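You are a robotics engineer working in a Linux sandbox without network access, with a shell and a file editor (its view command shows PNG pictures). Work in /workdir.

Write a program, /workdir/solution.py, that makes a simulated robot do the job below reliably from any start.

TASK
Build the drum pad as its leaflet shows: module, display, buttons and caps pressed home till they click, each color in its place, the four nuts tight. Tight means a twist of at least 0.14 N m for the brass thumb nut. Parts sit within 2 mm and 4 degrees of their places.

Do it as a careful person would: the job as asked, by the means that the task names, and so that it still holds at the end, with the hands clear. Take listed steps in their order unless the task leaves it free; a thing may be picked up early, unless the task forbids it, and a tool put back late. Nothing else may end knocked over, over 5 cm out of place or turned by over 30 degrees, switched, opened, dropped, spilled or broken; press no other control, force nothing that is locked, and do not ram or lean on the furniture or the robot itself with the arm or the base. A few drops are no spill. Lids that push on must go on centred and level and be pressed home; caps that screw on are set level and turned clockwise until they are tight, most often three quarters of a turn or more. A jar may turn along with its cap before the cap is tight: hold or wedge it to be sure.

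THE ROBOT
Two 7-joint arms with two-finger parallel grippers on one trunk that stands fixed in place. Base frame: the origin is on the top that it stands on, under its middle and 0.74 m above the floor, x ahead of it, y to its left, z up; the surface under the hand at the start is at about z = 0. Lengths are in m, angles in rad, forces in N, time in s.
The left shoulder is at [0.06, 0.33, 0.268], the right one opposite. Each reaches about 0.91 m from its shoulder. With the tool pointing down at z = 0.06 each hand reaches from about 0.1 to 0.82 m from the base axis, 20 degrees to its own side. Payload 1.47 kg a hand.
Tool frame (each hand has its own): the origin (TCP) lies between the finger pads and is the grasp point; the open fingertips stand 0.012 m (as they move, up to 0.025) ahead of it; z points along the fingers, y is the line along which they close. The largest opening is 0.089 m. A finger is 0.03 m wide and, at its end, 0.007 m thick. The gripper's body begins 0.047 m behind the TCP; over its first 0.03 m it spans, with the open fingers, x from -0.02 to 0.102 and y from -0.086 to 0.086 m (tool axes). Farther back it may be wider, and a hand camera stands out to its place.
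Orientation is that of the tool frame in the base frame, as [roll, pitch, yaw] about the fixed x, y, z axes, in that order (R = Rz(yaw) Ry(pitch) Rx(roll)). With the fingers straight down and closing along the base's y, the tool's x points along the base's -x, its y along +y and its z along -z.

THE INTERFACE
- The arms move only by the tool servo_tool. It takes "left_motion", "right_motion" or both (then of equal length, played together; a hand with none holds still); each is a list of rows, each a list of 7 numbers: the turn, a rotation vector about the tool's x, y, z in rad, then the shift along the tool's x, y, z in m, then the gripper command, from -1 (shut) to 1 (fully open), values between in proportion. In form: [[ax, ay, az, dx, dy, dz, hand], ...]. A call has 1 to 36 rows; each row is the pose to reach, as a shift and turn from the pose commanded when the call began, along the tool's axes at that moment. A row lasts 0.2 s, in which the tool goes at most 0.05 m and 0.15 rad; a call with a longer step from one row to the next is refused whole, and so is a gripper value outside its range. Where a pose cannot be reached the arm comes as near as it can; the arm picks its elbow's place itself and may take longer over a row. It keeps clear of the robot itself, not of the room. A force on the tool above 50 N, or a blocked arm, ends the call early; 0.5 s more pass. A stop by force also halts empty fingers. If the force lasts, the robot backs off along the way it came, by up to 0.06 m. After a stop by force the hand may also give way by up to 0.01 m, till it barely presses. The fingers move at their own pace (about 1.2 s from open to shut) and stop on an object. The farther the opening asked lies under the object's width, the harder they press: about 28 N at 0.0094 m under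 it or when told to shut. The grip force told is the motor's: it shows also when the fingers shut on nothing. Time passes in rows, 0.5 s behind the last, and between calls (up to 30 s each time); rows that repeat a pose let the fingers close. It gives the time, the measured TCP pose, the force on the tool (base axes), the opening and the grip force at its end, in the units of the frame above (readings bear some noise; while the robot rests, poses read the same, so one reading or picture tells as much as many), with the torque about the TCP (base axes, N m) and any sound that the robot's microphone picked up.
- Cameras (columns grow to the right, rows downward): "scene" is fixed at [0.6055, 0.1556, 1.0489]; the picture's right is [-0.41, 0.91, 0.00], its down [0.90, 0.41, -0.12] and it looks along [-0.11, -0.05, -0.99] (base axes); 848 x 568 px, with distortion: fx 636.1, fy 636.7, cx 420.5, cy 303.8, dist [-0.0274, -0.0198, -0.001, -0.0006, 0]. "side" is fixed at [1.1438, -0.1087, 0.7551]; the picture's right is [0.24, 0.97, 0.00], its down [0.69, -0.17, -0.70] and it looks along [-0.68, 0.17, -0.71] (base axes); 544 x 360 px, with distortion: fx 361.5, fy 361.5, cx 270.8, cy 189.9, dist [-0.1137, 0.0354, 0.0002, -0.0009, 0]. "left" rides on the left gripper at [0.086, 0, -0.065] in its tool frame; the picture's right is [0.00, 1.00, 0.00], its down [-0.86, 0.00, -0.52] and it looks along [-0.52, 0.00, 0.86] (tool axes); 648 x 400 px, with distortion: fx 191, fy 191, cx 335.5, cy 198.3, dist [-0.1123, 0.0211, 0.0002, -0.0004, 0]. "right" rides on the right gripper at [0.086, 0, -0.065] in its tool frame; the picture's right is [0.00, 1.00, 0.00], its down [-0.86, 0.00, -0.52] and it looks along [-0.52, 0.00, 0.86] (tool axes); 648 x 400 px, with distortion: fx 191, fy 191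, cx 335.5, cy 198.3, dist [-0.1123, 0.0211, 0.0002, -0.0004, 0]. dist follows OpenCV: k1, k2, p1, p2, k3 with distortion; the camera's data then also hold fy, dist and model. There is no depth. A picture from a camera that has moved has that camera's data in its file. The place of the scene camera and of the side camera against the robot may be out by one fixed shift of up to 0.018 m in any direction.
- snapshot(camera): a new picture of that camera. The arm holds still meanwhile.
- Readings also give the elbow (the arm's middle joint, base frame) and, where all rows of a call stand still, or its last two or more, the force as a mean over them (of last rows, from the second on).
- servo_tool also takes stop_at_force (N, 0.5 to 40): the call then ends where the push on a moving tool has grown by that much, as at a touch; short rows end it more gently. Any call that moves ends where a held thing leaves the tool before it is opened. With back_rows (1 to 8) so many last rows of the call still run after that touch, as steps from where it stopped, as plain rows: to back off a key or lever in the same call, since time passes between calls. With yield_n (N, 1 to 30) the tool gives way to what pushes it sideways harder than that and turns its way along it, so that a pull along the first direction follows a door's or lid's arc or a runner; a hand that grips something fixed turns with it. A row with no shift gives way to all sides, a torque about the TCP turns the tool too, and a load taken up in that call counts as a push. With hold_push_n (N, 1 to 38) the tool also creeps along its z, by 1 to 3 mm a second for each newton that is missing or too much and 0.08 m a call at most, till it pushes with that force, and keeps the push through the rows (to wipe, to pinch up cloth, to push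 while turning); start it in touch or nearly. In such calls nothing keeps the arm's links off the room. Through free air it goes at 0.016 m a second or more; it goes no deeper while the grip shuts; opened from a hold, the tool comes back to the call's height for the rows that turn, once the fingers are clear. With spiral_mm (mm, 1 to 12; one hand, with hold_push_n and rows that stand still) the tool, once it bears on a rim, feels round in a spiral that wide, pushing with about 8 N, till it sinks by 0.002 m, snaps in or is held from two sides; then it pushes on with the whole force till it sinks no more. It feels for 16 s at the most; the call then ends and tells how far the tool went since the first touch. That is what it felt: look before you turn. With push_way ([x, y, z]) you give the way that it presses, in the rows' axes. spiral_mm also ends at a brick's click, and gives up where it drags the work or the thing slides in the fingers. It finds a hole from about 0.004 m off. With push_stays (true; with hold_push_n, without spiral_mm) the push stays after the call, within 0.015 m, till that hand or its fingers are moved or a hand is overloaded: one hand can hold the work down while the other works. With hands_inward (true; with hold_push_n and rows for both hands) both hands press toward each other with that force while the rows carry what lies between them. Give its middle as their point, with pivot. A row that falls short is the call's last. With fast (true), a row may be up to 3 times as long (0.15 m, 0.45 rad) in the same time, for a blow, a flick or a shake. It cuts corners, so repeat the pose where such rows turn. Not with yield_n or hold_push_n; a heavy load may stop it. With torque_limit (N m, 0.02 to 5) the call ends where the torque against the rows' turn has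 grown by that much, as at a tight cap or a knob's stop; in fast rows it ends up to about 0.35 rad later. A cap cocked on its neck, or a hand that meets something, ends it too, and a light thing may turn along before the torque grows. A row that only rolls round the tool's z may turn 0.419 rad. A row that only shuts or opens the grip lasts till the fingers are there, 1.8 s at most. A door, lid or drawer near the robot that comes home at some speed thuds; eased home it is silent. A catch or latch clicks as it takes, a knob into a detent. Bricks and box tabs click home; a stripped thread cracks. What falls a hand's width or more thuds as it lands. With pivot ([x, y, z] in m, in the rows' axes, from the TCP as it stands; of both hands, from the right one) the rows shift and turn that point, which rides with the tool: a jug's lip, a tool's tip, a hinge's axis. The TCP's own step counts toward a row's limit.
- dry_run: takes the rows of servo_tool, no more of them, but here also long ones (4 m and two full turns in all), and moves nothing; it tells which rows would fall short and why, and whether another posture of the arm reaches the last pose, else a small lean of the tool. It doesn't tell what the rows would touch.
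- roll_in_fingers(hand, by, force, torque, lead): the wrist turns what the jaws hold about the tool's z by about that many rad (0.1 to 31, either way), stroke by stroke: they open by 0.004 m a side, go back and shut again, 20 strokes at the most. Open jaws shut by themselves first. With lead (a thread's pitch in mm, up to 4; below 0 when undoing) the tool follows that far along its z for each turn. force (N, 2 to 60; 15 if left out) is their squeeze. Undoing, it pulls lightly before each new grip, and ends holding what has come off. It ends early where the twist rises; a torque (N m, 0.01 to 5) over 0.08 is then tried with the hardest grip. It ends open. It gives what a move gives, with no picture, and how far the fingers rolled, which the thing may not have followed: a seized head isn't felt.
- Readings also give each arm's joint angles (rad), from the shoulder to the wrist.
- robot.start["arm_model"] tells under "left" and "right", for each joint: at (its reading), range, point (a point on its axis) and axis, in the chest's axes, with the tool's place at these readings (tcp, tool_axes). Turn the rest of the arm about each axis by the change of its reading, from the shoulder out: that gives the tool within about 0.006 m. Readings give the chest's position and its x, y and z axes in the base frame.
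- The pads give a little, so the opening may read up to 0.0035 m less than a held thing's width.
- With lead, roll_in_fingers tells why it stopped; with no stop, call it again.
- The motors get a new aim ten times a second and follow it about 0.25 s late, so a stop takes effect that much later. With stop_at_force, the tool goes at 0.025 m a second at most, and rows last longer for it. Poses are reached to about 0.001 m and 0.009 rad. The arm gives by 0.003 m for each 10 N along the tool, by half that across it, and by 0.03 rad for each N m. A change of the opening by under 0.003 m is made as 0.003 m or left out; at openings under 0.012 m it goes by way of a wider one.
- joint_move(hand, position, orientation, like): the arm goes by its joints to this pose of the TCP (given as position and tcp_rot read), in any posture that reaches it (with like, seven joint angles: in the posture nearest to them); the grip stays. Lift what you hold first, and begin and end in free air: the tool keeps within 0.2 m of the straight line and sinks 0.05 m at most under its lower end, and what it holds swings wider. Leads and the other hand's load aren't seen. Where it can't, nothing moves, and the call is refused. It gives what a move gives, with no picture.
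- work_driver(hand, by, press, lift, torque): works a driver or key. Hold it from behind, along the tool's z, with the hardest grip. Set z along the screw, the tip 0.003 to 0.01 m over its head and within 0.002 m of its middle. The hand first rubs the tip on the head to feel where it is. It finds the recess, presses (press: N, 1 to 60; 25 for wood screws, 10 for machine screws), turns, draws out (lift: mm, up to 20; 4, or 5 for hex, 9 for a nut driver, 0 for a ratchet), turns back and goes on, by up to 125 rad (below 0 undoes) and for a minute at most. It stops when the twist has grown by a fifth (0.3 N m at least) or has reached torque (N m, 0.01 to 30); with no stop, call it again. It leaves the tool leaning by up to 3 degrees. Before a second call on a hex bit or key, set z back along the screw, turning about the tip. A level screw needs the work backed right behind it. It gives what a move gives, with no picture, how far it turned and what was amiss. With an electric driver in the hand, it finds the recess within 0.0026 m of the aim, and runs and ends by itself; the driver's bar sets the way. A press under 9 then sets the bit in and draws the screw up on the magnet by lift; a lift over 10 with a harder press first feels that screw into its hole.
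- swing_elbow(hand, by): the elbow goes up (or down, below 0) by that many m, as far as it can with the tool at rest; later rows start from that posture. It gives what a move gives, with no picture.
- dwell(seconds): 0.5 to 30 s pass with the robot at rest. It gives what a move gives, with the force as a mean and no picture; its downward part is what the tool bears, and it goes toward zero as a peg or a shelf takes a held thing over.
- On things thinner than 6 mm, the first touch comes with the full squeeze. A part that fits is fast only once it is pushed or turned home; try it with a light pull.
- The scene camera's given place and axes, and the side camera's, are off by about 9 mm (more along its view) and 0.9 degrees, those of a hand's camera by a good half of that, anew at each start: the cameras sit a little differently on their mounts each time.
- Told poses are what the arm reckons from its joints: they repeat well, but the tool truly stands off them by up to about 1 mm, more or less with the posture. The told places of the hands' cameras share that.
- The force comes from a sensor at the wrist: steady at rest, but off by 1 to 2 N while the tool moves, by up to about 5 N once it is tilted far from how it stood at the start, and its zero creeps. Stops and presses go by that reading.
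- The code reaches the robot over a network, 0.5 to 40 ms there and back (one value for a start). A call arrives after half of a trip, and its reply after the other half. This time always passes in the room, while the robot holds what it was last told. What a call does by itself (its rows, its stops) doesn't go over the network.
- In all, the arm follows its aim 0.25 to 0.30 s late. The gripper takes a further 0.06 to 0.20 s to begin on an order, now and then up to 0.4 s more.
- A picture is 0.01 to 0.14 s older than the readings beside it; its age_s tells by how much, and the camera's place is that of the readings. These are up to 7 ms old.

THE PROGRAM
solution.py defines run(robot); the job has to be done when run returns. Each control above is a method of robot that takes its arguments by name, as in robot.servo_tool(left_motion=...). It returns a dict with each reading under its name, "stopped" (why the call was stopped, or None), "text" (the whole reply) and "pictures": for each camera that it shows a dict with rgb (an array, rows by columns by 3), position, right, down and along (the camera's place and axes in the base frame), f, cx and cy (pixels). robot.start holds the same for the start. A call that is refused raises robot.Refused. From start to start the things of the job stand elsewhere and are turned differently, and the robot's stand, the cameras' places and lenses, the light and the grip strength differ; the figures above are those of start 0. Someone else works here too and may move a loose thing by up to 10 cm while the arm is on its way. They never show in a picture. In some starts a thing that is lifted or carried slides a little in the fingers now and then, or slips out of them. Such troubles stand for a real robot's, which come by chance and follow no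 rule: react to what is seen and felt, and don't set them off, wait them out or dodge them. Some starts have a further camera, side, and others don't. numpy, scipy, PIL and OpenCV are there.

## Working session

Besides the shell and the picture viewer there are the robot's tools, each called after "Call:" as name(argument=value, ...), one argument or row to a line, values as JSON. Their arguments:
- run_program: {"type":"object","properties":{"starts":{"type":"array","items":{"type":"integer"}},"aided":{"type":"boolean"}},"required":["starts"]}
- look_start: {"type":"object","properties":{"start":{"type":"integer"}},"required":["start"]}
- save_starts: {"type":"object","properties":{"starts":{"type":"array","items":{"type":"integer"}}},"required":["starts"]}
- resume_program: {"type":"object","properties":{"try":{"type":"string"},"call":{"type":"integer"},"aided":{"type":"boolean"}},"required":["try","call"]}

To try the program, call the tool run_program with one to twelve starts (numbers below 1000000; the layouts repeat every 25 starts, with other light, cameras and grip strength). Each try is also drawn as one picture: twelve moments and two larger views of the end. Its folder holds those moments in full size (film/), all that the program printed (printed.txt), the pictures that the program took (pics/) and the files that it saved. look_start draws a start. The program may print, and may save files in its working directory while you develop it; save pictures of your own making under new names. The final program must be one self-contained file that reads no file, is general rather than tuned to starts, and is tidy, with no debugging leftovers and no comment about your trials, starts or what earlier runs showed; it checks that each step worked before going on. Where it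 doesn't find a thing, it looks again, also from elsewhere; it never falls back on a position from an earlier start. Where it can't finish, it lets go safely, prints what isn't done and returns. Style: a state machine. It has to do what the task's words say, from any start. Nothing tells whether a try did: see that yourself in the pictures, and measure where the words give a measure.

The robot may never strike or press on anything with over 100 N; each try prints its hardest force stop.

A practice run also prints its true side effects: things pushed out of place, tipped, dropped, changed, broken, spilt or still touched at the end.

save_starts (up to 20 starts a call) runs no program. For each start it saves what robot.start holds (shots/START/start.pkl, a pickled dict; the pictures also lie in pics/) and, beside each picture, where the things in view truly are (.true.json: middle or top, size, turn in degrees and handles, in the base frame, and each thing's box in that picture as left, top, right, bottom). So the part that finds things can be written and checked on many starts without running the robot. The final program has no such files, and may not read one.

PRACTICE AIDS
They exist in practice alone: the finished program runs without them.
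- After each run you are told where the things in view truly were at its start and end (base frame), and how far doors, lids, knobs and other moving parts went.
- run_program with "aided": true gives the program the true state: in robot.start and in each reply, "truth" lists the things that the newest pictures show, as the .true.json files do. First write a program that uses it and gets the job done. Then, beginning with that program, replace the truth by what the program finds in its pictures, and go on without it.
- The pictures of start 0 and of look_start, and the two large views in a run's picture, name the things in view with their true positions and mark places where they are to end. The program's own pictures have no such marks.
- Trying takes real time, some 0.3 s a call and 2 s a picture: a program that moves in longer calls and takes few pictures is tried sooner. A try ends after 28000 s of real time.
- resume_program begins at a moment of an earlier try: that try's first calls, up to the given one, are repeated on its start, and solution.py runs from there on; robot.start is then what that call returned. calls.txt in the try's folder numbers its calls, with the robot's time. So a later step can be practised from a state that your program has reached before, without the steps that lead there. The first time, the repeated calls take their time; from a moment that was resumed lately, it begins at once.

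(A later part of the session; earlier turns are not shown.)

```bash
cd /workdir && cat src/b_kit.py src/c_view.py
```

```text
# ------------------------------------------------------------------------------------------------
# The kit. Its frames have u to the right and v upward in the leaflet's view from above.
# ------------------------------------------------------------------------------------------------

MAT = 9 * MM
BUTTON_HOLES = [(u, v) for v in (-8, -50) for u in (-72, -24, 24, 72)]
SHAFTS = [(u, 52) for u in (-72, -38, 38, 72)]
STUDS = [(-100, -72), (100, 72), (100, -72), (-100, 72)]
PINS = [(-48, -29), (48, -29), (78, 19)]


def is_purple(rgb):
    r, g, b = np.moveaxis(rgb, -1, 0)
    return ((b > 1.25 * g + 6) & (r > 1.05 * g + 3) & (b > r)).astype(np.float32)


def is_green(rgb):
    r, g, b = np.moveaxis(rgb, -1, 0)
    return ((g > 1.25 * r + 4) & (g > 1.1 * b + 4)).astype(np.float32)


def is_charcoal(rgb):
    r, g, b = np.moveaxis(rgb, -1, 0)
    return ((np.ptp(rgb, axis=-1) < 0.3 * g + 6) & (g < 135)).astype(np.float32)


def block(u, v, width, depth, low, high):
    """A box given in mm, as its lowest and its highest corner."""
    return np.array([(u - width / 2, v - depth / 2, low), (u + width / 2, v + depth / 2, high)]) * MM


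def reverse(edges):
    return edges * [1, 1, 1, -1, -1, -1]


def riser(spacing, length):
    return [block(side * spacing, 0, 10, length, 0, 23) for side in (-1, 1)] + [
        block(0, 0, 2 * spacing, 14, 0, 16)]


class Panel:
    """One of the three large things. Its origin is the middle of its top, which rests at rest."""

    def __init__(self, size, rest, tint, face, edges, blocks, stand=()):
        self.size, self.rest, self.tint = np.array(size) * MM, rest * MM, tint
        self.face, self.edges = np.vstack(face)[:, :3], np.vstack(edges)
        self.blocks, self.stand = blocks, stand

    def covers(self, pose, points, margin=0.0):
        return (np.abs(pose.local(points)[..., :2]) < self.size / 2 + margin).all(-1)


PANELS = {
    "case": Panel(
        (220, 164), 49, is_purple, [frame(0, 0, 0, 195, 140, 6, 5)],
        [frame(0, 0, 0, 219.7, 163.6, 18, 14), frame(0, 0, 0, 212.1, 156, 14, 10),
         frame(0, 0, -30.6, 148.9, 99.4, 14, 10)] + [ring(u, v, -28, 4.6, 8) for u, v in PINS],
        [block(0, 0, 220, 164, -40, -31)] + [block(u, v, 6, 6, -40, 15) for u, v in STUDS]
        + [block(u, v, 11, 11, -40, 0) for u, v in STUDS]
        + [block(u, 0, 4, 164, -40, 0) for u in (-108, 108)]
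        + [block(0, v, 220, 4, -40, 0) for v in (-80, 80)]),
    "board": Panel(
        (180, 132), 25, is_green, [frame(0, 0, 0, 165, 70, 6, 3), frame(0, -10, 0, 90, 40, 3, 1)],
        [frame(0, 0, 0, 179.4, 131.4, 16, 12)] + [ring(u, v, 0, 2.5, 6) for u, v in PINS]
        + [frame(u + side, v, 0, 6.6, 10.6, 1, 2) for u, v in BUTTON_HOLES for side in (-5, 5)],
        [block(0, 0, 180, 132, -2, 0), block(0, 19, 20, 20, 0, 16), block(-54, 19, 36, 8, 0, 9),
         block(0, 52, 20, 8, 0, 11.6)] + [block(u, v, 13, 13, 0, 8) for u, v in SHAFTS]
        + [block(u, v, 6, 6, 0, 42) for u, v in SHAFTS], riser(55, 96)),
    "plate": Panel(
        (220, 164), 27, is_charcoal, [frame(0, 0, 0, 195, 150, 6, 5), frame(0, 0, 0, 100, 55, 4, 0)],
        [frame(0, 0, 0, 219.6, 163.6, 16, 12), ring(0, 52, 0, 16.6, 20)]
        + [ring(u, v, 0, 12.1, 14) for u, v in BUTTON_HOLES]
        + [ring(u, v, 0, 4.7, 6) for u, v in SHAFTS],
        [block(0, 0, 220, 164, -4, 0)], riser(48, 122)),
}
MAT_BLOCK = block(0, -35.5, 856, 307, 0, 9)
LEAFLET = np.array([(-211, 0, 2), (211, 0, 2), (211, 146, 268), (-211, 146, 268)])
LEAFLET_EDGES = np.vstack([line(LEAFLET[k - 1], LEAFLET[k], 20) for k in range(4)])
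LEAFLET_BLOCKS = [block(0, 146, 422, 292 * (1 - k / 14), 0, 268 * (k + 1) / 14) for k in range(14)]


class Shape:
    """A small part, about its middle: drums (radius, from, to) in mm, and marks on its two ends.

    Seen from outside, every edge has the part's own colour on its left.
    """

    def __init__(self, height, drums, top=(), bottom=(), box=None, bevel=0, holes=()):
        self.height, self.box, self.holes = height * MM, box, holes
        down = np.r_[0, 0, self.height / 2, 0, 0, 0]
        skin = [ring(0, 0, z, r, int(r * 2.5))[:, :3] for radius, low, high in drums
                for z in np.linspace(low, high, int((high - low) / 3) + 2) for r in (radius, 4)]
        self.skin = np.vstack(skin + ([box_points(*np.array(box) * MM, 3 * MM)] if box else []))
        self.skin -= down[:3]
        drums = [(radius, max(low, bevel), min(high, height - bevel)) for radius, low, high in drums]
        self.drums = (np.reshape(drums, (-1, 3)) - [0, height / 2, height / 2]) * MM
        self.top, self.bottom = (np.reshape(marks, (-1, 6)) - down for marks in (top, bottom))
        rims = [(ring(0, 0, z, radius, int(radius * 1.8)) - down, way * UP)
                for radius, *ends in drums for z, way in zip(ends, (-1, 1))]
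        self.rims = np.vstack([np.zeros((0, 9))] + [
            np.c_[rim, np.cross(rim[:, 3:], UP) + way] for rim, way in rims])

    def edges(self, eye):
        """The edges that show from eye, in the part's frame, and which of them part two colours."""
        rows = [self.rims]
        for radius, low, high in self.drums:
            half = np.arccos(min(1, radius / np.hypot(*eye[:2])))
            count = int((high - low) / (3.5 * MM) * np.hypot(*unit(eye)[:2]) + 0.5)
            for share in (-1, -0.5, -0.17, 0.17, 0.5, 1) if self.holes else (-1, 1):
                out = level(heading(eye) + share * half)
                rows += [[np.r_[radius * out + UP * z, UP, out]]
                         for z in low + (high - low) * (np.arange(count) + 0.5) / max(count, 1)]
        points, tangents, outward = np.hsplit(np.vstack(rows), 3)
        rays = (points + 0.2 * MM * outward - eye)[:, None]
        enter, leave = np.sort((self.drums[:, 1:] - eye[2]) / (rays[..., 2:] + 1e-12), axis=2).T
        nearest = (-(rays[..., :2] @ eye[:2]) / ((rays[..., :2] ** 2).sum(2) + 1e-12)).T

        def free(limit):
            share = np.clip(nearest, enter, np.minimum(leave, limit)).T
            gap = np.linalg.norm(eye[:2] + share[..., None] * rays[..., :2], axis=2)
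            return ((gap > self.drums[:, 0]) | (enter.T > limit)).all(1)

        sense = np.sign((np.cross(tangents, eye - points) * outward).sum(1, keepdims=True))
        marks = np.vstack([self.top[unit(eye - self.top[:, :3])[:, 2] > 0.2],
                           self.bottom[unit(eye - self.bottom[:, :3])[:, 2] < -0.2]])
        return (np.vstack([np.c_[points, tangents * sense][free(1)], marks]),
                np.r_[free(9)[free(1)], np.ones(len(marks), bool)])

    def depth(self, axes):
        """How far it reaches below its middle when turned so."""
        return -float((self.skin @ axes[2]).min())


SHAPES = {
    "button": Shape(38.5, [(11.6, 0, 26.5), (14.4, 26.5, 30.8), (11.1, 30.8, 38.5)], bevel=0.7),
    "cap": Shape(17.6, [(9.2, 0, 17.6)], bottom=ring(0, 0, 0, 3.3, 8), bevel=0.9, holes=(-1,)),
    "nut": Shape(13, [(6.2, 0, 3.8), (9.8, 3.8, 13)], reverse(ring(0, 0, 13, 2.7, 6)),
                 ring(0, 0, 0, 2.7, 6), bevel=0.1, holes=(-1, 1)),
    "display": Shape(20, [(14.8, 9.2, 18.4)], reverse(np.vstack([
        ring(0, 0, 20.1, 13.5, 16)[np.r_[:10, 14:16]], frame(0, -10.5, 20.7, 9.6, 5.5, 5, 4)])),
        box=[(-13, -7, 0), (13, 7, 20)]),
    "module": Shape(14, [], np.vstack([
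        frame(0, 0, 11.1, 46.1, 20.1, 12, 4), reverse(frame(4, 0, 12, 9, 9, 3, 3)),
        reverse(frame(-18.6, 0, 14.1, 8, 8, 3, 3)[:9])]), box=[(-23, -10, 0), (23, 10, 12)]),
}
KINDS = {"red": ("button", "cap"), "green": ("button", "cap"), "white": ("button",),
         "blue": ("button", "cap", "module"), "yellow": ("button", "cap"), "brass": ("nut",),
         "slate": ("display",)}


class Fit:
    """How a kind of part is held and fitted, in mm and N.

    width is what the fingers span at the height waist, and neck what they span when they hold it
    for fitting, with their tips at the height tips. foot is its seat's height above the table.
    It meets its seat entry above that, and has found its way in if probe takes it below mouth.
    """

    def __init__(self, width, waist, neck, tips, foot, entry, mouth, probe):
        self.width, self.waist, self.neck, self.tips, self.foot, self.entry, self.mouth = (
            np.array([width, waist, neck, tips, foot, entry, mouth]) * MM)
        self.probe = probe


FITS = {"board": Fit(20, 10, 20, 5, 23, 7, 2, 8), "plate": Fit(24, 2, 24, 0, 49, 18, 2, 8),
        "module": Fit(20, 7, 20, 4, 25, 9.5, 7, 20), "display": Fit(30, 14.5, 30, 10, 31, 6.5, 4, 14),
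        "nut": Fit(19.4, 8.4, 19.4, 3.5, 53, 11, 8, 8), "cap": Fit(18.4, 8.8, 18.4, 6, 55, 12, 8, 12),
        "button": Fit(28.8, 28.6, 22.2, 31.8, 26, 27, 6, 12)}


class Step:
    """A step of the leaflet: what is fitted, and its place in the case's frame."""

    def __init__(self, kind, colour=None, at=(0, 0)):
        self.kind, self.colour, self.at = kind, colour, at
        top = ({"board": 25 * MM, "plate": 53 * MM}[kind] if kind in PANELS
               else FITS[kind].foot + SHAPES[kind].height / 2)
        self.place = Pose((at[0] * MM, at[1] * MM, top - PANELS["case"].rest))

    def __str__(self):
        return f"the {self.kind}" if self.kind in PANELS else f"the {self.colour} {self.kind} at {self.at}"


ROW = ("red", "yellow", "green", "blue")
STEPS = ([Step("board"), Step("module", "blue", (-54, 19)), Step("display", "slate", (0, 52)),
          Step("plate")] + [Step("nut", "brass", at) for at in STUDS]
         + [Step("button", *s) for s in zip(ROW + ("white", "white", "red", "blue"), BUTTON_HOLES)]
         + [Step("cap", *s) for s in zip(ROW, SHAFTS)])


# ------------------------------------------------------------------------------------------------
# The hand
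# ------------------------------------------------------------------------------------------------

FULL_OPENING = 0.089
PAD = 15 * MM
MOUNT = Pose((0.0863, 0, -0.065), np.array([[0, 1, 0], [-0.85574, 0, -0.5174],
                                            [-0.5174, 0, 0.85574]]).T)
MOUNT_SPREAD = np.array([0.005, 0.005, 0.005, 0.01, 0.01, 0.01, 0.001])
FINGERTIPS = np.vstack([edge for side in (-1, 1) for edge in (
    line((15, side * 46, 10.8), (15, side * 51.3, 10.8), 2),
    line((15, side * 51.6, 10), (15, side * 51.6, -5), 4),
    line((10, side * 44.35, 10.3), (-15, side * 44.35, 10.3), 4),
    line((-15, side * 44.35, 8), (-15, side * 44.35, -15), 4))])


def tip_lead(opening):
    """How far the fingertips stand ahead of the TCP."""
    return float(np.interp(opening / MM, [0, 20, 30, 45, 60, 75, 89],
                           [24.4, 25.4, 25.1, 23.5, 21, 17.3, 12.5])) * MM


def hand_boxes(opening):
    """The hand as boxes in the tool frame: pads, fingers, links, palm, camera, body and wrist."""
    inner, tip = opening / 2 / MM, tip_lead(opening) / MM
    halves = [((-15, inner, tip - 19), (15, inner + 6.5, tip)),
              ((-16, inner, tip - 40), (16, inner + 12, tip - 19)),
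              ((-18, inner, -47), (18, inner + 34, tip - 44))]
    boxes = [((x0, side * y0, z0), (x1, side * y1, z1))
             for (x0, y0, z0), (x1, y1, z1) in halves for side in (-1, 1)]
    boxes += [((-21, -66 - inner / 2, -80), (21, 66 + inner / 2, -47)),
              ((66, -22, -95), (103, 22, -47)),
              ((-38, -60, -150), (38, 60, -80))]
    return np.array(boxes) * MM


@functools.lru_cache(64)
def hand_skin(opening):
    """Points on the hand. All but the pads have a margin around them."""
    margins = np.array([0, 0, 1, 1, 3, 3, 3, 3, 3]) * MM
    spacings = np.array([5, 5, 8, 8, 12, 12, 15, 13, 22]) * MM
    return np.vstack([box_points(low - margin, high + margin, spacing)
                      for (low, high), margin, spacing in zip(hand_boxes(opening), margins, spacings)])


# ------------------------------------------------------------------------------------------------
# Pictures
# ------------------------------------------------------------------------------------------------

class View:
    """A picture with its camera. A hand camera's place follows from the tool's and its mount."""

    def __init__(self, picture, arm=None):
        self.rgb = np.asarray(picture["rgb"], np.float32)
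        self.focus = np.array([picture["f"], picture.get("fy", picture["f"])])
        self.middle = np.array([picture["cx"], picture["cy"]])
        self.lens = np.array(picture.get("dist", np.zeros(5)), float)
        self.told = Pose(picture["position"],
                         np.stack([picture[k] for k in ("right", "down", "along")], 1))
        self.arm, self.reading = arm, arm.reading if arm else None
        self.boxes = hand_boxes(arm.opening)[:7] if arm else []
        self.tints = self.shade = self.fields = None
        self.mask_hand()

    def mask_hand(self):
        clear = np.ones(self.rgb.shape[:2], np.uint8)
        for low, high in self.boxes:
            corners = self.project(self.tool(box_points(low, high, 0.02)))
            cv2.fillConvexPoly(clear, cv2.convexHull(corners.astype(np.int32)), 0)
        self.clear = cv2.erode(clear, np.ones((5, 5)), borderValue=0)

    @property
    def tool(self):
        return self.reading.shifted(self.arm.bias)

    def in_tool_frame(self):
        view = copy.copy(self)
        view.reading = Pose(-self.arm.bias)
        return view

    def hide(self, points):
        """Leaves out what these points cover."""
        pixels = self.project(points).astype(np.int32)
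        cv2.fillConvexPoly(self.clear, cv2.convexHull(pixels), 0)
        self.clear = cv2.erode(self.clear, np.ones((3, 3)))

    @property
    def camera(self):
        return self.tool * self.arm.mount if self.arm else self.told

    def project(self, points, camera=None):
        local = (camera or self.camera).local(points)
        flat = local[..., :2] / np.maximum(local[..., 2:], 1e-3)
        flat = flat / np.maximum(np.linalg.norm(flat, axis=-1, keepdims=True) / 3, 1)
        return self._distort(flat) * self.focus + self.middle

    def _distort(self, flat):
        k1, k2, p1, p2, k3 = self.lens
        x, y = flat[..., 0], flat[..., 1]
        r2 = x * x + y * y
        gain = 1 + r2 * (k1 + r2 * (k2 + r2 * k3))
        return np.stack([x * gain + 2 * p1 * x * y + p2 * (r2 + 2 * x * x),
                         y * gain + 2 * p2 * x * y + p1 * (r2 + 2 * y * y)], -1)

    def sample(self, pixels, layer=None):
        """Values of the picture, or of a layer of its size, at pixels of any shape."""
        layer = self.rgb if layer is None else layer
        flat = np.asarray(pixels, np.float32).reshape(-1, 2)
        padded = np.resize(flat, (len(flat) // 512 + 1, 512, 2))
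        values = cv2.remap(layer, padded, None, cv2.INTER_LINEAR)
        values = values.reshape(-1, *layer.shape[2:])[:len(flat)]
        return values.reshape(np.shape(pixels)[:-1] + layer.shape[2:])

    def tint(self, pixels, colour):
        """How much these pixels have that colour, from 0 to 1."""
        return self.sample(pixels, self.tints[colour]) / np.float32(255)

    def sees(self, points):
        """Whether points lie in the useful part of the picture and not behind the hand."""
        ahead = unit(self.camera.local(points))[..., 2] > 0.52
        return ahead & (self.sample(self.project(points), self.clear) > 0)

    def trace(self, edges, reach, masked=True):
        """For edge samples, the nearby picture edge: its pixel, the normal, whether it's found."""
        points = edges[:, :3]
        pixels = self.project(points)
        along = unit(self.project(points + edges[:, 3:] * 1e-4) - pixels)
        normal = along[:, ::-1] * [1, -1]
        steps = np.arange(-reach - 1, reach + 1.01, 0.5)
        comb = pixels[:, None] + steps[:, None] * normal[:, None]
        profile = sum(self.sample(comb + k * along[:, None]) for k in (-1, 0, 1)) / 3
        slope = np.linalg.norm(profile[:, 2:] - profile[:, :-2], axis=2)
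        steps = steps[2:-2]
        before, here, after = slope[:, :-2], slope[:, 1:-1], slope[:, 2:]
        merit = here * (here >= before) * (here >= after) * np.exp(-0.5 * (steps / reach) ** 2)
        best = (np.arange(len(points)), merit.argmax(1))
        bend = np.minimum(before[best] - 2 * here[best] + after[best], -1e-3)
        offset = steps[best[1]] + np.clip(0.25 * (before[best] - after[best]) / bend, -0.5, 0.5)
        found = (merit[best] > 3.5) & (self.sees(points) | (not masked))
        return pixels + offset[:, None] * normal, normal, found


def ground_grid(centre, half, cell, z):
    """Points of a level square grid; x grows with the columns and y with the rows."""
    ticks = np.arange(-int(half / cell), int(half / cell) + 1) * cell
    x, y = np.meshgrid(centre[0] + ticks, centre[1] + ticks)
    return np.stack([x, y, np.full_like(x, z)], -1)


def edge_field(view, grid):
    """Edges of the picture laid onto a grid, as cosine and sine of twice their direction."""
    top = view.sample(view.project(grid))
    top = np.log(cv2.GaussianBlur(top, (0, 0), 0.7) + 25)
    dx, dy = (cv2.Sobel(top, -1, *order, scale=1 / 8) for order in ((1, 0), (0, 1)))
    field = np.stack([(dy * dy - dx * dx).sum(2), -2 * (dx * dy).sum(2)], -1)
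    field /= np.linalg.norm(field, axis=2, keepdims=True) + 0.05 ** 2
    seen = cv2.erode(view.sees(grid).astype(np.uint8), np.ones((3, 3)))
    return cv2.GaussianBlur(field * seen[..., None], (0, 0), 0.7)


def search_panel(panel, view, centre, radius, yaws, cell):
    """The level pose at centre's height, within radius and at one of yaws, that suits best."""
    margin = int(np.hypot(*panel.size) / 2 / cell) + 2
    half = (int(radius / cell) + margin + 0.5) * cell
    layers = [(edge_field(view, ground_grid(centre, half, cell, centre[2] + z)),
               panel.edges[np.isclose(panel.edges[:, 2], z)]) for z in np.unique(panel.edges[:, 2])]
    grid = ground_grid(centre, half, cell, centre[2])
    tint = np.where(view.sees(grid), panel.tint(view.sample(view.project(grid))), 0.3)
    size = len(grid) - 2 * margin

    def gathered(layer, points, pose):
        cells = np.round(pose(points)[:, :2] / cell).astype(int) + margin
        return (layer[row:row + size, column:column + size] for column, row in cells)

    best, best_score = None, -np.inf
    for yaw in yaws:
        pose = Pose.flat((0, 0, 0), yaw)
        score = 0
        for field, edges in layers:
            double = 2 * (np.arctan2(edges[:, 4], edges[:, 3]) + yaw)
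            ways = np.c_[np.cos(double), np.sin(double)].astype(np.float32)
            for patch, way in zip(gathered(field, edges[:, :3], pose), ways):
                score = score + patch[..., 0] * way[0] + patch[..., 1] * way[1]
        share = sum(gathered(tint, panel.face, pose)) / len(panel.face)
        score = score / len(panel.edges) * (0.2 + share)
        row, column = np.unravel_index(score.argmax(), score.shape)
        if score[row, column] > best_score:
            best, best_score = Pose.flat(grid[row + margin, column + margin], yaw), score.max()
    return best


def edge_misfit(view, points, traced, camera=None):
    pixels, normal, found = traced
    return ((view.project(points, camera) - pixels) * normal).sum(1)[found]


LEVEL = np.array([0.02, 0.02, 1e-5, 1e-5, 1e-5, 0.2])
LOOSE = np.array([0.02, 0.02, 0.005, 0.05, 0.05, 0.2])
ADRIFT = np.array([0.03, 0.03, 0.02, 0.2, 0.2, 0.2])


def fit_edges(edges, pose, views, freedom=LEVEL, reaches=(4, 2.5, 1.5, 1.5)):
    """Fits a pose to the pictures' edges. Gives it and the share of seen edges that agree."""
    start = pose
    for reach in reaches:
        traced = [view.trace(placed(edges, pose), reach) for view in views]
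        moved = start.step_to(pose)

        def residuals(step):
            points = pose.nudged(step)(edges[:, :3])
            return np.concatenate([edge_misfit(v, points, t) for v, t in zip(views, traced)])

        step = least_squares(residuals, 6, lambda s: (moved + s) / freedom, 0.2 + reach / 5, 3)
        agree = (np.abs(residuals(step)) < 0.8).sum()
        pose = pose.nudged(step)
    seen = sum(view.sees(pose(edges[:, :3])).sum() for view in views)
    return pose, agree / max(seen, 0.25 * len(edges))


def find_panel(name, view, near, radius=0.05):
    """A panel's pose in one close picture and the share of its edges that agree."""
    panel, fits = PANELS[name], []
    yaws = near.yaw + np.arange(-6, 7, 1.5) * DEG
    for rise in (0, -6 * MM, 6 * MM, -12 * MM, 12 * MM):
        rough = search_panel(panel, view, near.p + UP * rise, radius, yaws, 2 * MM)
        fits.append(fit_edges(panel.edges, rough, [view], LOOSE, (5, 3, 2, 1.5)))
        if fits[-1][1] > 0.8:
            break
    return max(fits, key=lambda fit: fit[1])


def adjust(arm, panels, traces, tips, noise):
    """One fit of mount, arm height and panels to traced edges. Gives the panels and the misfit."""
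    off = np.r_[MOUNT.step_to(arm.mount), arm.bias[2]]

    def unpack(x):
        return arm.mount.nudged(x[:6]), UP * x[6], {
            name: panels[name].nudged(np.r_[step[:2], 0, 0, 0, step[2]])
            for name, step in zip(panels, x[7:].reshape(-1, 3))}

    def residuals(x):
        mount, rise, poses = unpack(x)
        points = {name: pose(PANELS[name].edges[:, :3]) - rise for name, pose in poses.items()}
        return np.concatenate(
            [edge_misfit(v, points[name], t, v.tool * mount) for v, name, t in traces]
            + [edge_misfit(v, v.tool(FINGERTIPS[:, :3]), t, v.tool * mount) for v, t in tips])

    x = least_squares(residuals, 7 + 3 * len(panels), lambda x: (off + x[:7]) / MOUNT_SPREAD, noise)
    misfit = np.percentile(np.abs(residuals(x)), 75)
    arm.mount, rise, panels = unpack(x)
    arm.bias = arm.bias + rise
    return panels, misfit


def calibrate(arm, views, shown, panels):
    """Calibrates a hand's camera on its views, of which each shows the named panel well or None."""
    traces, arm.mount, arm.bias = [], MOUNT, np.zeros(3)
    for view, name in zip(views, shown):
        pose, share = find_panel(name, view, panels[name]) if name else (None, 0)
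        if share > 0.65:
            traces.append((view, name, view.trace(placed(PANELS[name].edges, pose), 1.5)))
    if len(traces) < 2:
        return panels, np.inf
    panels, misfit = adjust(arm, {name: panels[name] for _, name, _ in traces}, traces, [], 5)
    for reach in (3, 2, 1.5):
        for view in views:
            view.mask_hand()
        traces = [(view, name, view.trace(placed(PANELS[name].edges, pose), reach))
                  for view in views for name, pose in panels.items()]
        tips = [(view, view.trace(placed(FINGERTIPS, view.tool), reach, False)) for view in views]
        panels, misfit = adjust(arm, panels, [t for t in traces if t[2][2].sum() > 20], tips,
                                0.2 + reach / 5)
    return panels, misfit
```

```bash
cd /workdir && cat src/e_parts.py src/f_bench.py
```

```text
# ------------------------------------------------------------------------------------------------
# Finding the small parts
# ------------------------------------------------------------------------------------------------

class Part:
    """A small part as it was seen. score tells how well its shape suited the pictures."""

    def __init__(self, kind, colour, pose, score=0.0):
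        self.kind, self.colour, self.pose, self.score = kind, colour, pose, score
        self.shape, self.askew, self.lead = SHAPES[kind], False, 0.0

    def at(self, pose):
        moved = copy.copy(self)
        moved.pose = pose
        return moved

    def edges(self, view):
        edges, bold = self.shape.edges(self.pose.local(view.camera.p))
        edges = placed(edges, self.pose)
        seen = view.sees(edges[:, :3])
        return edges[seen], bold[seen]

    @property
    def skin(self):
        return self.pose(self.shape.skin)


def ramp(value, low, high):
    return np.clip((value - low) / (high - low), 0, 1).astype(np.float32)


def paint(view, mat):
    """Gives a view its layers: how much each pixel has each colour, and the edges' directions."""
    pixels = view.project(mat[view.sees(mat)])
    over_mat = np.zeros_like(view.clear)
    over_mat[tuple(pixels.T[::-1].astype(int))] = 1
    over_mat = cv2.morphologyEx(over_mat, cv2.MORPH_CLOSE, np.ones((11, 11)))
    wood = view.sample(pixels)
    wood = wood[(wood[:, 2] < 0.87 * wood[:, 1]) & (wood[:, 2] > 0.55 * wood[:, 1])
                & (wood[:, 0] > wood[:, 1]) & (wood[:, 0] < 1.4 * wood[:, 1]) & (wood[:, 0] < 250)]
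    wood = np.median(wood / wood[:, 1:2], 0) if len(wood) > 40 else np.array([1.19, 1, 0.74])
    rgb = cv2.GaussianBlur(view.rgb, (0, 0), 0.6)
    r, g, b = np.moveaxis(np.log((rgb + 6) / (175 * wood + 6)).astype(np.float32), -1, 0)
    a, c = r - g, b - g
    around = cv2.medianBlur(view.rgb[..., 2].astype(np.uint8), 91 if view.arm else 61)
    gleam = np.log((rgb[..., 2] + 6) / (around + 6.0))
    grey = ramp(c, 0.04, 0.13) * ramp(c, 0.6, 0.4) * ramp(abs(a + 0.1), 0.35, 0.2)
    gold = ramp(c, -0.12, -0.35) * ramp(a, -0.45, -0.3) * ramp(a + 0.2 * c, 0.3, 0.15)
    warm = ramp(a + 0.2 * c, -0.16, -0.06)
    blue = ramp(c, 0.36, 0.6) * ramp(a, -0.05, -0.25)
    tints = {
        "red": ramp(a, 0.2, 0.55) * ramp(c, -0.15, 0.05) * ramp(c, 0.7, 0.5),
        "green": ramp(a, -0.3, -0.6) * ramp(c, 0.25, 0.05), "blue": blue,
        "yellow": gold * (1 - 0.6 * warm), "brass": gold * (0.4 + 0.6 * warm),
        "white": grey * ramp(gleam + 0.5 * over_mat, 0.1, 0.33),
        "slate": np.maximum(blue, grey * ramp(gleam, -0.25, -0.6))}
    view.tints = {colour: (255 * tint).astype(np.uint8) for colour, tint in tints.items()}
    view.shade = g.copy()
    shades = np.stack([0.5 * g, a, 1.3 * c], -1)
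    dx, dy = (cv2.Sobel(shades, -1, *order, scale=1 / 8) for order in ((1, 0), (0, 1)))
    field = np.stack([(dx * dx - dy * dy).sum(2), 2 * (dx * dy).sum(2)], -1)
    field /= np.linalg.norm(field, axis=2, keepdims=True) + 0.028 ** 2
    view.fields = [cv2.GaussianBlur(field * view.clear[..., None], (0, 0), s) for s in (0.6, 1.5)]


def sharpness(view, point):
    """Pixels a mm at point, counting less toward the picture's rim."""
    local = view.camera.local(point)
    return view.focus[0] * MM / np.linalg.norm(local, axis=-1) * np.sqrt(abs(unit(local)[..., 2]))


def shifted_points(part, points, steps):
    """Points of the part after each small shift and turn of it."""
    reach = points @ part.pose.R.T
    return part.pose.p + steps[:, None, :3] + reach + np.cross(steps[:, None, 3:], reach)


def hole_merit(part, view, steps):
    """For each step, whether the end that faces the view is dark in its middle as it should be."""
    eye = unit(part.pose.local(view.camera.p))
    end = np.sign(eye[2])
    reach = np.r_[[np.zeros(3)], ring(0, 0, 0, 5.5, 6)[:, :3]] + UP * end * part.shape.height / 2
    points = shifted_points(part, reach, steps)
    shades = view.sample(view.project(points), view.shade)
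    dark = ramp(np.median(shades[:, 1:], axis=1) - shades[:, 0], 0.08, 0.4)
    merit = 2 * dark - 1 if end in part.shape.holes else -dark
    return merit * ramp(abs(eye[2]), 0.25, 0.55) * view.sees(points[0]).all()


def suit(part, views, steps=np.zeros((1, 6)), blur=False):
    """For each small shift and turn of the part, how well its edges suit the pictures."""
    total, weight = np.zeros(len(steps)), 1e-9
    for view in views:
        edges, bold = part.edges(view)
        if not bold.any():
            continue
        points, scale = edges[:, :3], sharpness(view, part.pose.p)
        ways = np.concatenate([np.broadcast_to(np.eye(3)[:, None], (3,) + points.shape),
                               np.cross(np.eye(3)[:, None], points - part.pose.p),
                               [edges[:, 3:], 0 * points]])
        pixels = view.project(points + 1e-4 * ways)
        slopes = (pixels[:7] - pixels[7]) / 1e-4
        normal = unit(slopes[6])[:, ::-1] * [1, -1]
        double = np.c_[normal[:, 0] ** 2 - normal[:, 1] ** 2, 2 * normal.prod(1)]
        pixels = pixels[7] + np.tensordot(steps, slopes[:6], 1)
        merit = np.einsum("sek,ek->s", view.sample(pixels, view.fields[blur]), double)
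        for side in (1, -1):
            beside = pixels[:, bold] + side * (1.3 + 1.2 * scale * blur) * normal[bold]
            merit += side * view.tint(beside, part.colour).sum(1)
        middle = (pixels[:, bold] + pixels.mean(1, keepdims=True)) / 2
        merit += 0.5 * (view.tint(middle, part.colour) - 0.7).sum(1)
        if part.shape.holes and not blur:
            merit += 5 * hole_merit(part, view, steps)
        total += merit * scale
        weight += (bold.sum() + 0.3 * (~bold).sum()) * scale
    return total / weight / 2


SCATTER = np.random.default_rng(0).standard_normal((5, 150, 6)) * np.sign(np.arange(150))[:, None]


def unrest(part, ground, steps):
    """For each step, by how much the part would sink into the ground or lack support."""
    points = shifted_points(part, part.shape.skin[::3], steps)
    sunk = (ground.widened(-3)(points) - points[..., 2]).max(1)
    gaps = points[..., 2] - ground.widened(3)(points)
    sides = [(points[0] - part.pose.p) @ level(a * 60 * DEG) > 2 * MM for a in range(6)]
    hanging = np.max([gaps[:, side].min(1) for side in sides], 0)
    return np.maximum(sunk - 0.8 * MM, 0) + np.maximum(hanging - MM, 0)


def improve(part, views, spread, ground=None):
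    """The part moved, within a few times spread, to where it suits the pictures best."""
    def merit(steps, blur):
        scores = suit(part, views, steps, blur)
        return scores - 40 * unrest(part, ground, steps) if ground else scores

    for scatter, size in zip(SCATTER, (1, 0.7, 0.5, 0.3, 0.15)):
        steps = scatter * spread * size
        if not part.shape.box:
            steps[:, 3:] -= np.outer(steps[:, 3:] @ part.pose.axis, part.pose.axis)
        part = part.at(part.pose.nudged(steps[np.argsort(-merit(steps, size > 0.5))[:5]].mean(0)))
    part.score = float(merit(np.zeros((1, 6)), False)[0])
    return part


def polish(part, views, freedom, reaches=(1.5, 1)):
    """The part fitted to a fraction of a pixel."""
    start = part.pose
    for reach in reaches:
        pose, edges = part.pose, [e[bold] for e, bold in map(part.edges, views)]
        traced = [view.trace(e, reach) for view, e in zip(views, edges)]
        points = [pose.local(e[:, :3]) for e in edges]
        moved = start.step_to(pose)

        def residuals(step):
            return np.concatenate([edge_misfit(view, pose.nudged(step)(p), t)
                                   for view, p, t in zip(views, points, traced)])

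        part = part.at(pose.nudged(
            least_squares(residuals, 6, lambda s: (moved + s) / freedom, 0.5, 2)))
    return part


def turn_to_tab(part, views):
    """A display turned so that its gold tab lies where the pictures show it; others as they are."""
    if part.kind != "display":
        return part
    angles = np.arange(-50, 50.1, 2) * DEG
    spots = part.pose(np.array([9, 10.5, 12])[:, None, None] * MM * level(angles - np.pi / 2)
                      + UP * part.shape.height / 2)
    gold = np.full(len(angles), 1e-6)
    for view in views:
        r, _, b = np.moveaxis(view.sample(view.project(spots)), -1, 0)
        gold += np.maximum(r - 1.5 * b, 0).sum(0) * sharpness(view, part.pose.p)
    gold = ramp(gold / gold.max(), 0.3, 0.7)
    return part.at(part.pose * Pose.flat((0, 0, 0), gold @ angles / gold.sum()))


GRASPED = np.array([1.2 * MM, 1e-5, 1e-5, 1e-4, 1e-4, 1e-4])


def in_fingers(part, view):
    """The pose of a held part in the tool's frame, as the hand's view shows it."""
    views = [view.in_tool_frame()]
    part = improve(turn_to_tab(part, views), views, GRASPED)
    return turn_to_tab(polish(part, views, 2 * GRASPED, (4, 2.5, 1.5, 1)), views).pose


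def attitudes(kind, askew):
    """The ways in which a part can rest on even ground, or askew against a step."""
    yaws = np.arange(0, 360, 15) * DEG
    if SHAPES[kind].box:
        leans = [turn(level(a) * 25 * DEG) for a in yaws[::4]] if askew else [np.eye(3)]
        return [lean @ turn(UP * a) for lean in leans for a in yaws]
    lying = (84, 65, 108) if kind == "button" else (90, 55, 125)
    tipped = ([(25, yaws[::3]), (155, yaws[::3]), (lying[1], yaws), (lying[2], yaws)] if askew
              else [(0, [0]), (180, [0]), (lying[0], yaws)])
    return [turn(UP * a) @ turn([0, tilt * DEG, 0]) for tilt, headings in tipped for a in headings]


def alike(a, b, angle=40 * DEG):
    """Whether two parts are of one kind and turned much the same way."""
    axes = slice(0 if a.shape.box else 2, 3)
    return a.kind == b.kind and (a.pose.R * b.pose.R).sum(0)[axes].min() > np.cos(angle)


EVEN = np.array([1.2 * MM, 1.2 * MM, 1e-5, 1e-4, 1e-4, 0.1])
ASKEW = np.array([1.2 * MM, 1.2 * MM, 1.2 * MM, 0.12, 0.12, 0.12])


def match(kind, colour, point, ground, views):
    """The likeliest poses near point for such a part at rest on the ground."""
    shape = SHAPES[kind]
    size = np.abs(shape.skin).max()
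    ticks = np.arange(-8, 9) * 2 * MM
    shifts = np.array([(x, y, 0, 0, 0, 0) for x in ticks for y in ticks
                       if np.hypot(x, y) < 0.6 * size + 2 * MM])
    levels = np.unique(ground(point + ring(0, 0, 0, size / MM + 6, 16)[:, :3]))
    fits = []
    for askew in (False, True)[:len(levels)]:
        rough = []
        for axes in attitudes(kind, askew):
            part = Part(kind, colour, Pose(point, axes).at_height(shape.depth(axes)))
            points = shifted_points(part, shape.skin[::3], shifts)
            rises = np.maximum((ground.widened(-3)(points) - points[..., 2]).max(1), levels[0])
            if not askew:
                rises = levels[np.abs(rises[:, None] - levels).argmin(1)]
            steps = shifts + np.outer(rises, [0, 0, 1, 0, 0, 0])
            scores = suit(part, views[:3], steps, True)
            rough.append(Part(kind, colour, part.pose.nudged(steps[scores.argmax()]), scores.max()))
        starts = []
        for part in sorted(rough, key=lambda part: -part.score):
            if len(starts) < 4 and part.score > 0.2 and not any(alike(part, s) for s in starts):
                starts.append(part)
        for part in starts:
            fit = improve(part, views, ASKEW if askew else EVEN, ground)
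            fit.score, fit.askew = fit.score - 0.025 * askew, askew
            fits.append(fit)
    return fits


def blobs(views, grid, cell):
    """Places on a grid of points where the views agree on a colour, the clearest first."""
    weights = [view.sees(grid) * sharpness(view, grid) ** 2 for view in views]
    pixels = [view.project(grid) for view in views]
    found = []
    for colour in KINDS:
        share = sum(w * view.tint(p, colour)
                    for view, w, p in zip(views, weights, pixels)) / (sum(weights) + 0.05)
        core = ndimage.gaussian_filter(share, 4 * MM / cell)
        rise = core - 0.8 * ndimage.gaussian_filter(share, 20 * MM / cell)
        peaks = (rise == ndimage.maximum_filter(rise, int(18 * MM / cell))) & (rise > 0.2)
        found += list(zip(rise[peaks], itertools.repeat(colour), grid[peaks]))
    return sorted(found, key=lambda blob: -blob[0])


def identify(colour, point, ground, views):
    """The part of that colour near point, with its lead over the next best guess, or None."""
    fits = [fit for kind in KINDS[colour] for fit in match(kind, colour, point, ground, views)]
    if not fits:
        return None
    best = max(fits, key=lambda fit: fit.score)
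    best.lead = best.score - max([fit.score for fit in fits if not alike(fit, best)], default=0)
    return turn_to_tab(polish(best, views, ASKEW if best.askew else EVEN), views)


# ------------------------------------------------------------------------------------------------
# What stands on the table
# ------------------------------------------------------------------------------------------------

class Relief:
    """Heights above the table, in cells of 1 mm around the mat. Called with points, it gives them."""

    CORNER = np.array([-0.7, -0.35])

    def __init__(self, mat, heights=None):
        self.mat, self.wider = mat, {}
        self.heights = np.zeros((900, 1400), np.uint16) if heights is None else heights

    def cells(self, points):
        cells = (self.mat.local(points)[..., :2] - self.CORNER) / MM + 0.5
        return np.clip(cells, 0, np.array(self.heights.shape[::-1]) - 1).astype(np.int32)

    def __call__(self, points):
        cells = self.cells(points)
        return self.heights[cells[..., 1], cells[..., 0]] * (0.1 * MM)

    def with_blocks(self, blocks):
        """With these boxes on it, each given with the pose of its frame."""
        heights = self.heights.copy()
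        corners = [pose(box_points(*box, 1)) for pose, box in blocks]
        for points in sorted(corners, key=lambda points: points[:, 2].max()):
            cv2.fillConvexPoly(heights, cv2.convexHull(self.cells(points)),
                               round(points[:, 2].max() / (0.1 * MM)))
        return Relief(self.mat, np.maximum(heights, self.heights))

    def with_parts(self, parts):
        heights = self.heights.copy()
        for part in parts:
            skin = part.skin
            np.maximum.at(heights, tuple(self.cells(skin).T[::-1]),
                          np.maximum(skin[:, 2] / (0.1 * MM), 0).astype(np.uint16))
        return Relief(self.mat, heights)

    def widened(self, by):
        """With everything wider on all sides by so many mm, or narrower."""
        if by not in self.wider:
            disc = cv2.getStructuringElement(cv2.MORPH_ELLIPSE, (2 * abs(by) + 1,) * 2)
            change = cv2.dilate if by > 0 else cv2.erode
            self.wider[by] = Relief(self.mat, change(self.heights, disc))
        return self.wider[by]


def search_kit(scene):
    """Rough poses of the three panels from the scene camera."""
    def search(name, centre, radius, yaws, cell):
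        centre = np.r_[centre[:2], PANELS[name].rest]
        return search_panel(PANELS[name], scene, centre, radius, yaws, cell)

    case = search("case", (0.45, 0), 0.35, np.arange(0, 180, 4) * DEG, 4 * MM)
    if case.R[:2, 1] @ case.p[:2] > 0:
        case = Pose.flat(case.p, case.yaw + np.pi)
    yaws = case.yaw + np.array([-4, 0, 4, 176, 180, 184]) * DEG
    return {"case": case, **{name: search(name, case.p, 0.42, yaws, 3 * MM)
                             for name in ("board", "plate")}}


def align_scene(scene, rough, panels):
    """Corrects the scene camera's place so that it shows the panels where they were measured."""
    case = panels["case"]
    edges = np.vstack([placed(PANELS[name].edges, case.inverse() * panels[name]) for name in panels])
    true, seen = (np.array([poses[name].p @ [1, 1j, 0] for name in panels])
                  for poses in (panels, rough))
    twist = np.angle(np.vdot(true - true.mean(), seen - seen.mean()))
    shown, _ = fit_edges(edges, Pose.flat(rough["case"].p, case.yaw + twist), [scene],
                         np.array([0.03] * 5 + [0.1]), (8, 6, 4, 3, 2, 1.5, 1.5))
    scene.told = case * shown.inverse() * scene.told


def search_leaflet(scene, case):
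    """The pose of the leaflet's foot. It stands behind the case and is whiter than what's around."""
    points = LEAFLET_EDGES[:, :3]
    inward = unit(points.mean(0) - points) * 9 * MM
    u, v = np.meshgrid(np.arange(-0.25, 0.25, 0.006), np.arange(0.12, 0.3, 0.004))
    feet = case.at_height(0)(np.c_[u.ravel(), v.ravel(), np.zeros(u.size)])
    white, best = scene.rgb.min(2), []
    for angle in np.arange(-30, 31, 1.5) * DEG:
        axes = turn(UP * (case.yaw + angle))
        inner, outer = (scene.project(feet[:, None] + (points + k * inward) @ axes.T) for k in (1, -1))
        seen = scene.sample(inner, scene.clear) & scene.sample(outer, scene.clear)
        scores = (np.clip(scene.sample(inner, white) - scene.sample(outer, white), -40, 50) * seen).sum(1)
        best.append((scores.max(), Pose(feet[scores.argmax()], axes)))
    return fit_edges(LEAFLET_EDGES, max(best, key=lambda b: b[0])[1], [scene], LEVEL, (4, 3, 2))[0]


class Bench:
    """The mat, the leaflet, the panels, the loose parts and the parts that are fitted."""

    def __init__(self, panels, leaflet):
        self.panels, self.leaflet = dict(panels), leaflet
        self.mat = panels["case"].at_height(0)
        self.stands = [(panels[name].at_height(0), box) for name in panels for box in PANELS[name].stand]
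        self.loose, self.fitted, self.mounted, self.fallen = [], [], {}, set()
        self.update()

    @property
    def case(self):
        return self.panels["case"]

    def update(self):
        """Brings the ground up to date with the panels."""
        for name, place in self.mounted.items():
            self.panels[name] = self.case * place
        blocks = [(pose, box) for name, pose in self.panels.items() for box in PANELS[name].blocks]
        self.ground = Relief(self.mat).with_blocks(
            [(self.mat, MAT_BLOCK)] + self.stands + blocks + [(self.leaflet, b) for b in LEAFLET_BLOCKS])

    def obstacles(self, but=None):
        fitted = [part.at(self.case * part.pose) for part in self.fitted]
        return self.ground.with_parts([part for part in self.loose if part is not but] + fitted)

    def locate(self, view, name="case", freedom=LEVEL):
        """Finds a panel again, the case by all that is mounted in it. Gives its pose as seen."""
        places = {name: Pose(), **(self.mounted if name == "case" else {})}
        edges = np.vstack([placed(PANELS[key].edges, place) for key, place in places.items()])
        points = self.panels[name](edges[:, :3])
        rays = points + np.arange(0.007, 0.08, 0.002)[:, None, None] * unit(view.camera.p - points)
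        edges = edges[(self.obstacles().widened(2)(rays) < rays[..., 2] + MM).all(0)]
        fallen = name in self.fallen
        pose, share = fit_edges(edges, self.panels[name], [view], *(
            (ADRIFT, (8, 5, 3, 2, 1.5, 1.2)) if fallen else (freedom, (3, 2, 1.5, 1.2))))
        if share < 0.6:
            top = "plate" if "plate" in places else name
            near = self.panels[top]
            rough = search_panel(PANELS[top], view, near.p, 0.11,
                                 near.yaw + np.arange(-40, 41, 2) * DEG, 2 * MM)
            again = fit_edges(edges, rough * places[top].inverse(), [view], ADRIFT if fallen else freedom)
            pose, share = max((pose, share), again, key=lambda fit: fit[1])
        if share < 0.45:
            raise Setback(f"the {name} doesn't show where it was")
        self.panels[name] = pose if fallen else Pose.flat(pose.p, pose.yaw).at_height(self.panels[name].p[2])
        self.update()
        return pose

    def find_again(self, name, scene):
        """Finds a panel that has fallen, in the scene camera's picture."""
        rough = search_panel(PANELS[name], scene, np.r_[self.case.p[:2], 0.03], 0.42,
                             np.arange(0, 360, 4) * DEG, 3 * MM)
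        self.panels[name] = fit_edges(PANELS[name].edges, rough, [scene], ADRIFT)[0]
        self.fallen.add(name)
        self.update()

    def renew(self, found, views, centre, radius, wanted):
        """Replaces the loose parts that the views show by those found, up to the numbers wanted."""
        kept = [part for part in self.loose
                if (apart(part.pose.p, centre) > radius or len(self.showing(views, part.pose.p)) < 2)
                and all(apart(part.pose.p, new.pose.p) > 0.014 for new in found)]
        self.loose, wanted = [], list(wanted)
        for part in sorted(found + kept, key=lambda part: -part.score - 0.1 * (part in found)):
            if (part.kind, part.colour) in wanted:
                wanted.remove((part.kind, part.colour))
                self.loose.append(part)

    def paint(self, view):
        (u0, v0, _), (u1, v1, z) = MAT_BLOCK + np.array([[4, 4, 0], [-4, -4, 0]]) * MM
        if not view.tints:
            paint(view, self.mat(np.mgrid[u0:u1:3 * MM, v0:v1:3 * MM, z:z:1j].reshape(3, -1).T))
        return view

    def showing(self, views, point):
        """Those of the views that show point and what is around it, the sharpest first."""
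        around = point + box_points((-0.012, -0.012, 0), (0.012, 0.012, 0.012), 0.012)
        shown = []
        for view in views:
            ray = point + np.arange(0.012, 0.3, 0.002)[:, None] * unit(view.camera.p - point)
            if view.sees(around).mean() > 0.85 and (self.ground(ray) < ray[:, 2] + 3 * MM).all():
                shown.append(view)
        return sorted(shown, key=lambda view: -sharpness(view, point))[:5]

    def find_parts(self, views, centre, radius, lost=None):
        """The loose parts within radius of centre. One of the colour lost may also lie on a panel."""
        grid = ground_grid(centre, radius + 0.05, 3 * MM, 0)
        grid[..., 2] = self.ground.widened(-4)(grid) + 9 * MM
        found = [part.at(self.case * part.pose) for part in self.fitted]
        for _, colour, point in blobs(views, grid, 3 * MM):
            u, v, _ = self.mat.local(point)
            taken = any(part.colour == colour and np.linalg.norm(part.skin - point, axis=1).min() < 0.009
                        for part in found)
            built_on = self.ground(point) > MAT + MM or any(
                PANELS[name].covers(pose, point, 4 * MM) for name, pose in self.panels.items())
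            if (taken or apart(point, centre) > radius + 0.02 or abs(u) > 0.58 or not -0.235 < v < 0.24
                    or point[2] > 0.075 or (built_on and colour != lost)):
                continue
            shown = self.showing(views, point)
            part = identify(colour, point, self.ground, shown) if len(shown) > 1 else None
            if part and part.score > 0.27:
                found.append(part)
        kept = found[:len(self.fitted)]
        for part in sorted(found[len(kept):], key=lambda part: -part.score):
            if all(np.linalg.norm(part.pose.p - other.pose.p) > 0.016 for other in kept):
                kept.append(part)
        return [part for part in kept[len(self.fitted):] if apart(part.pose.p, centre) < radius]
```

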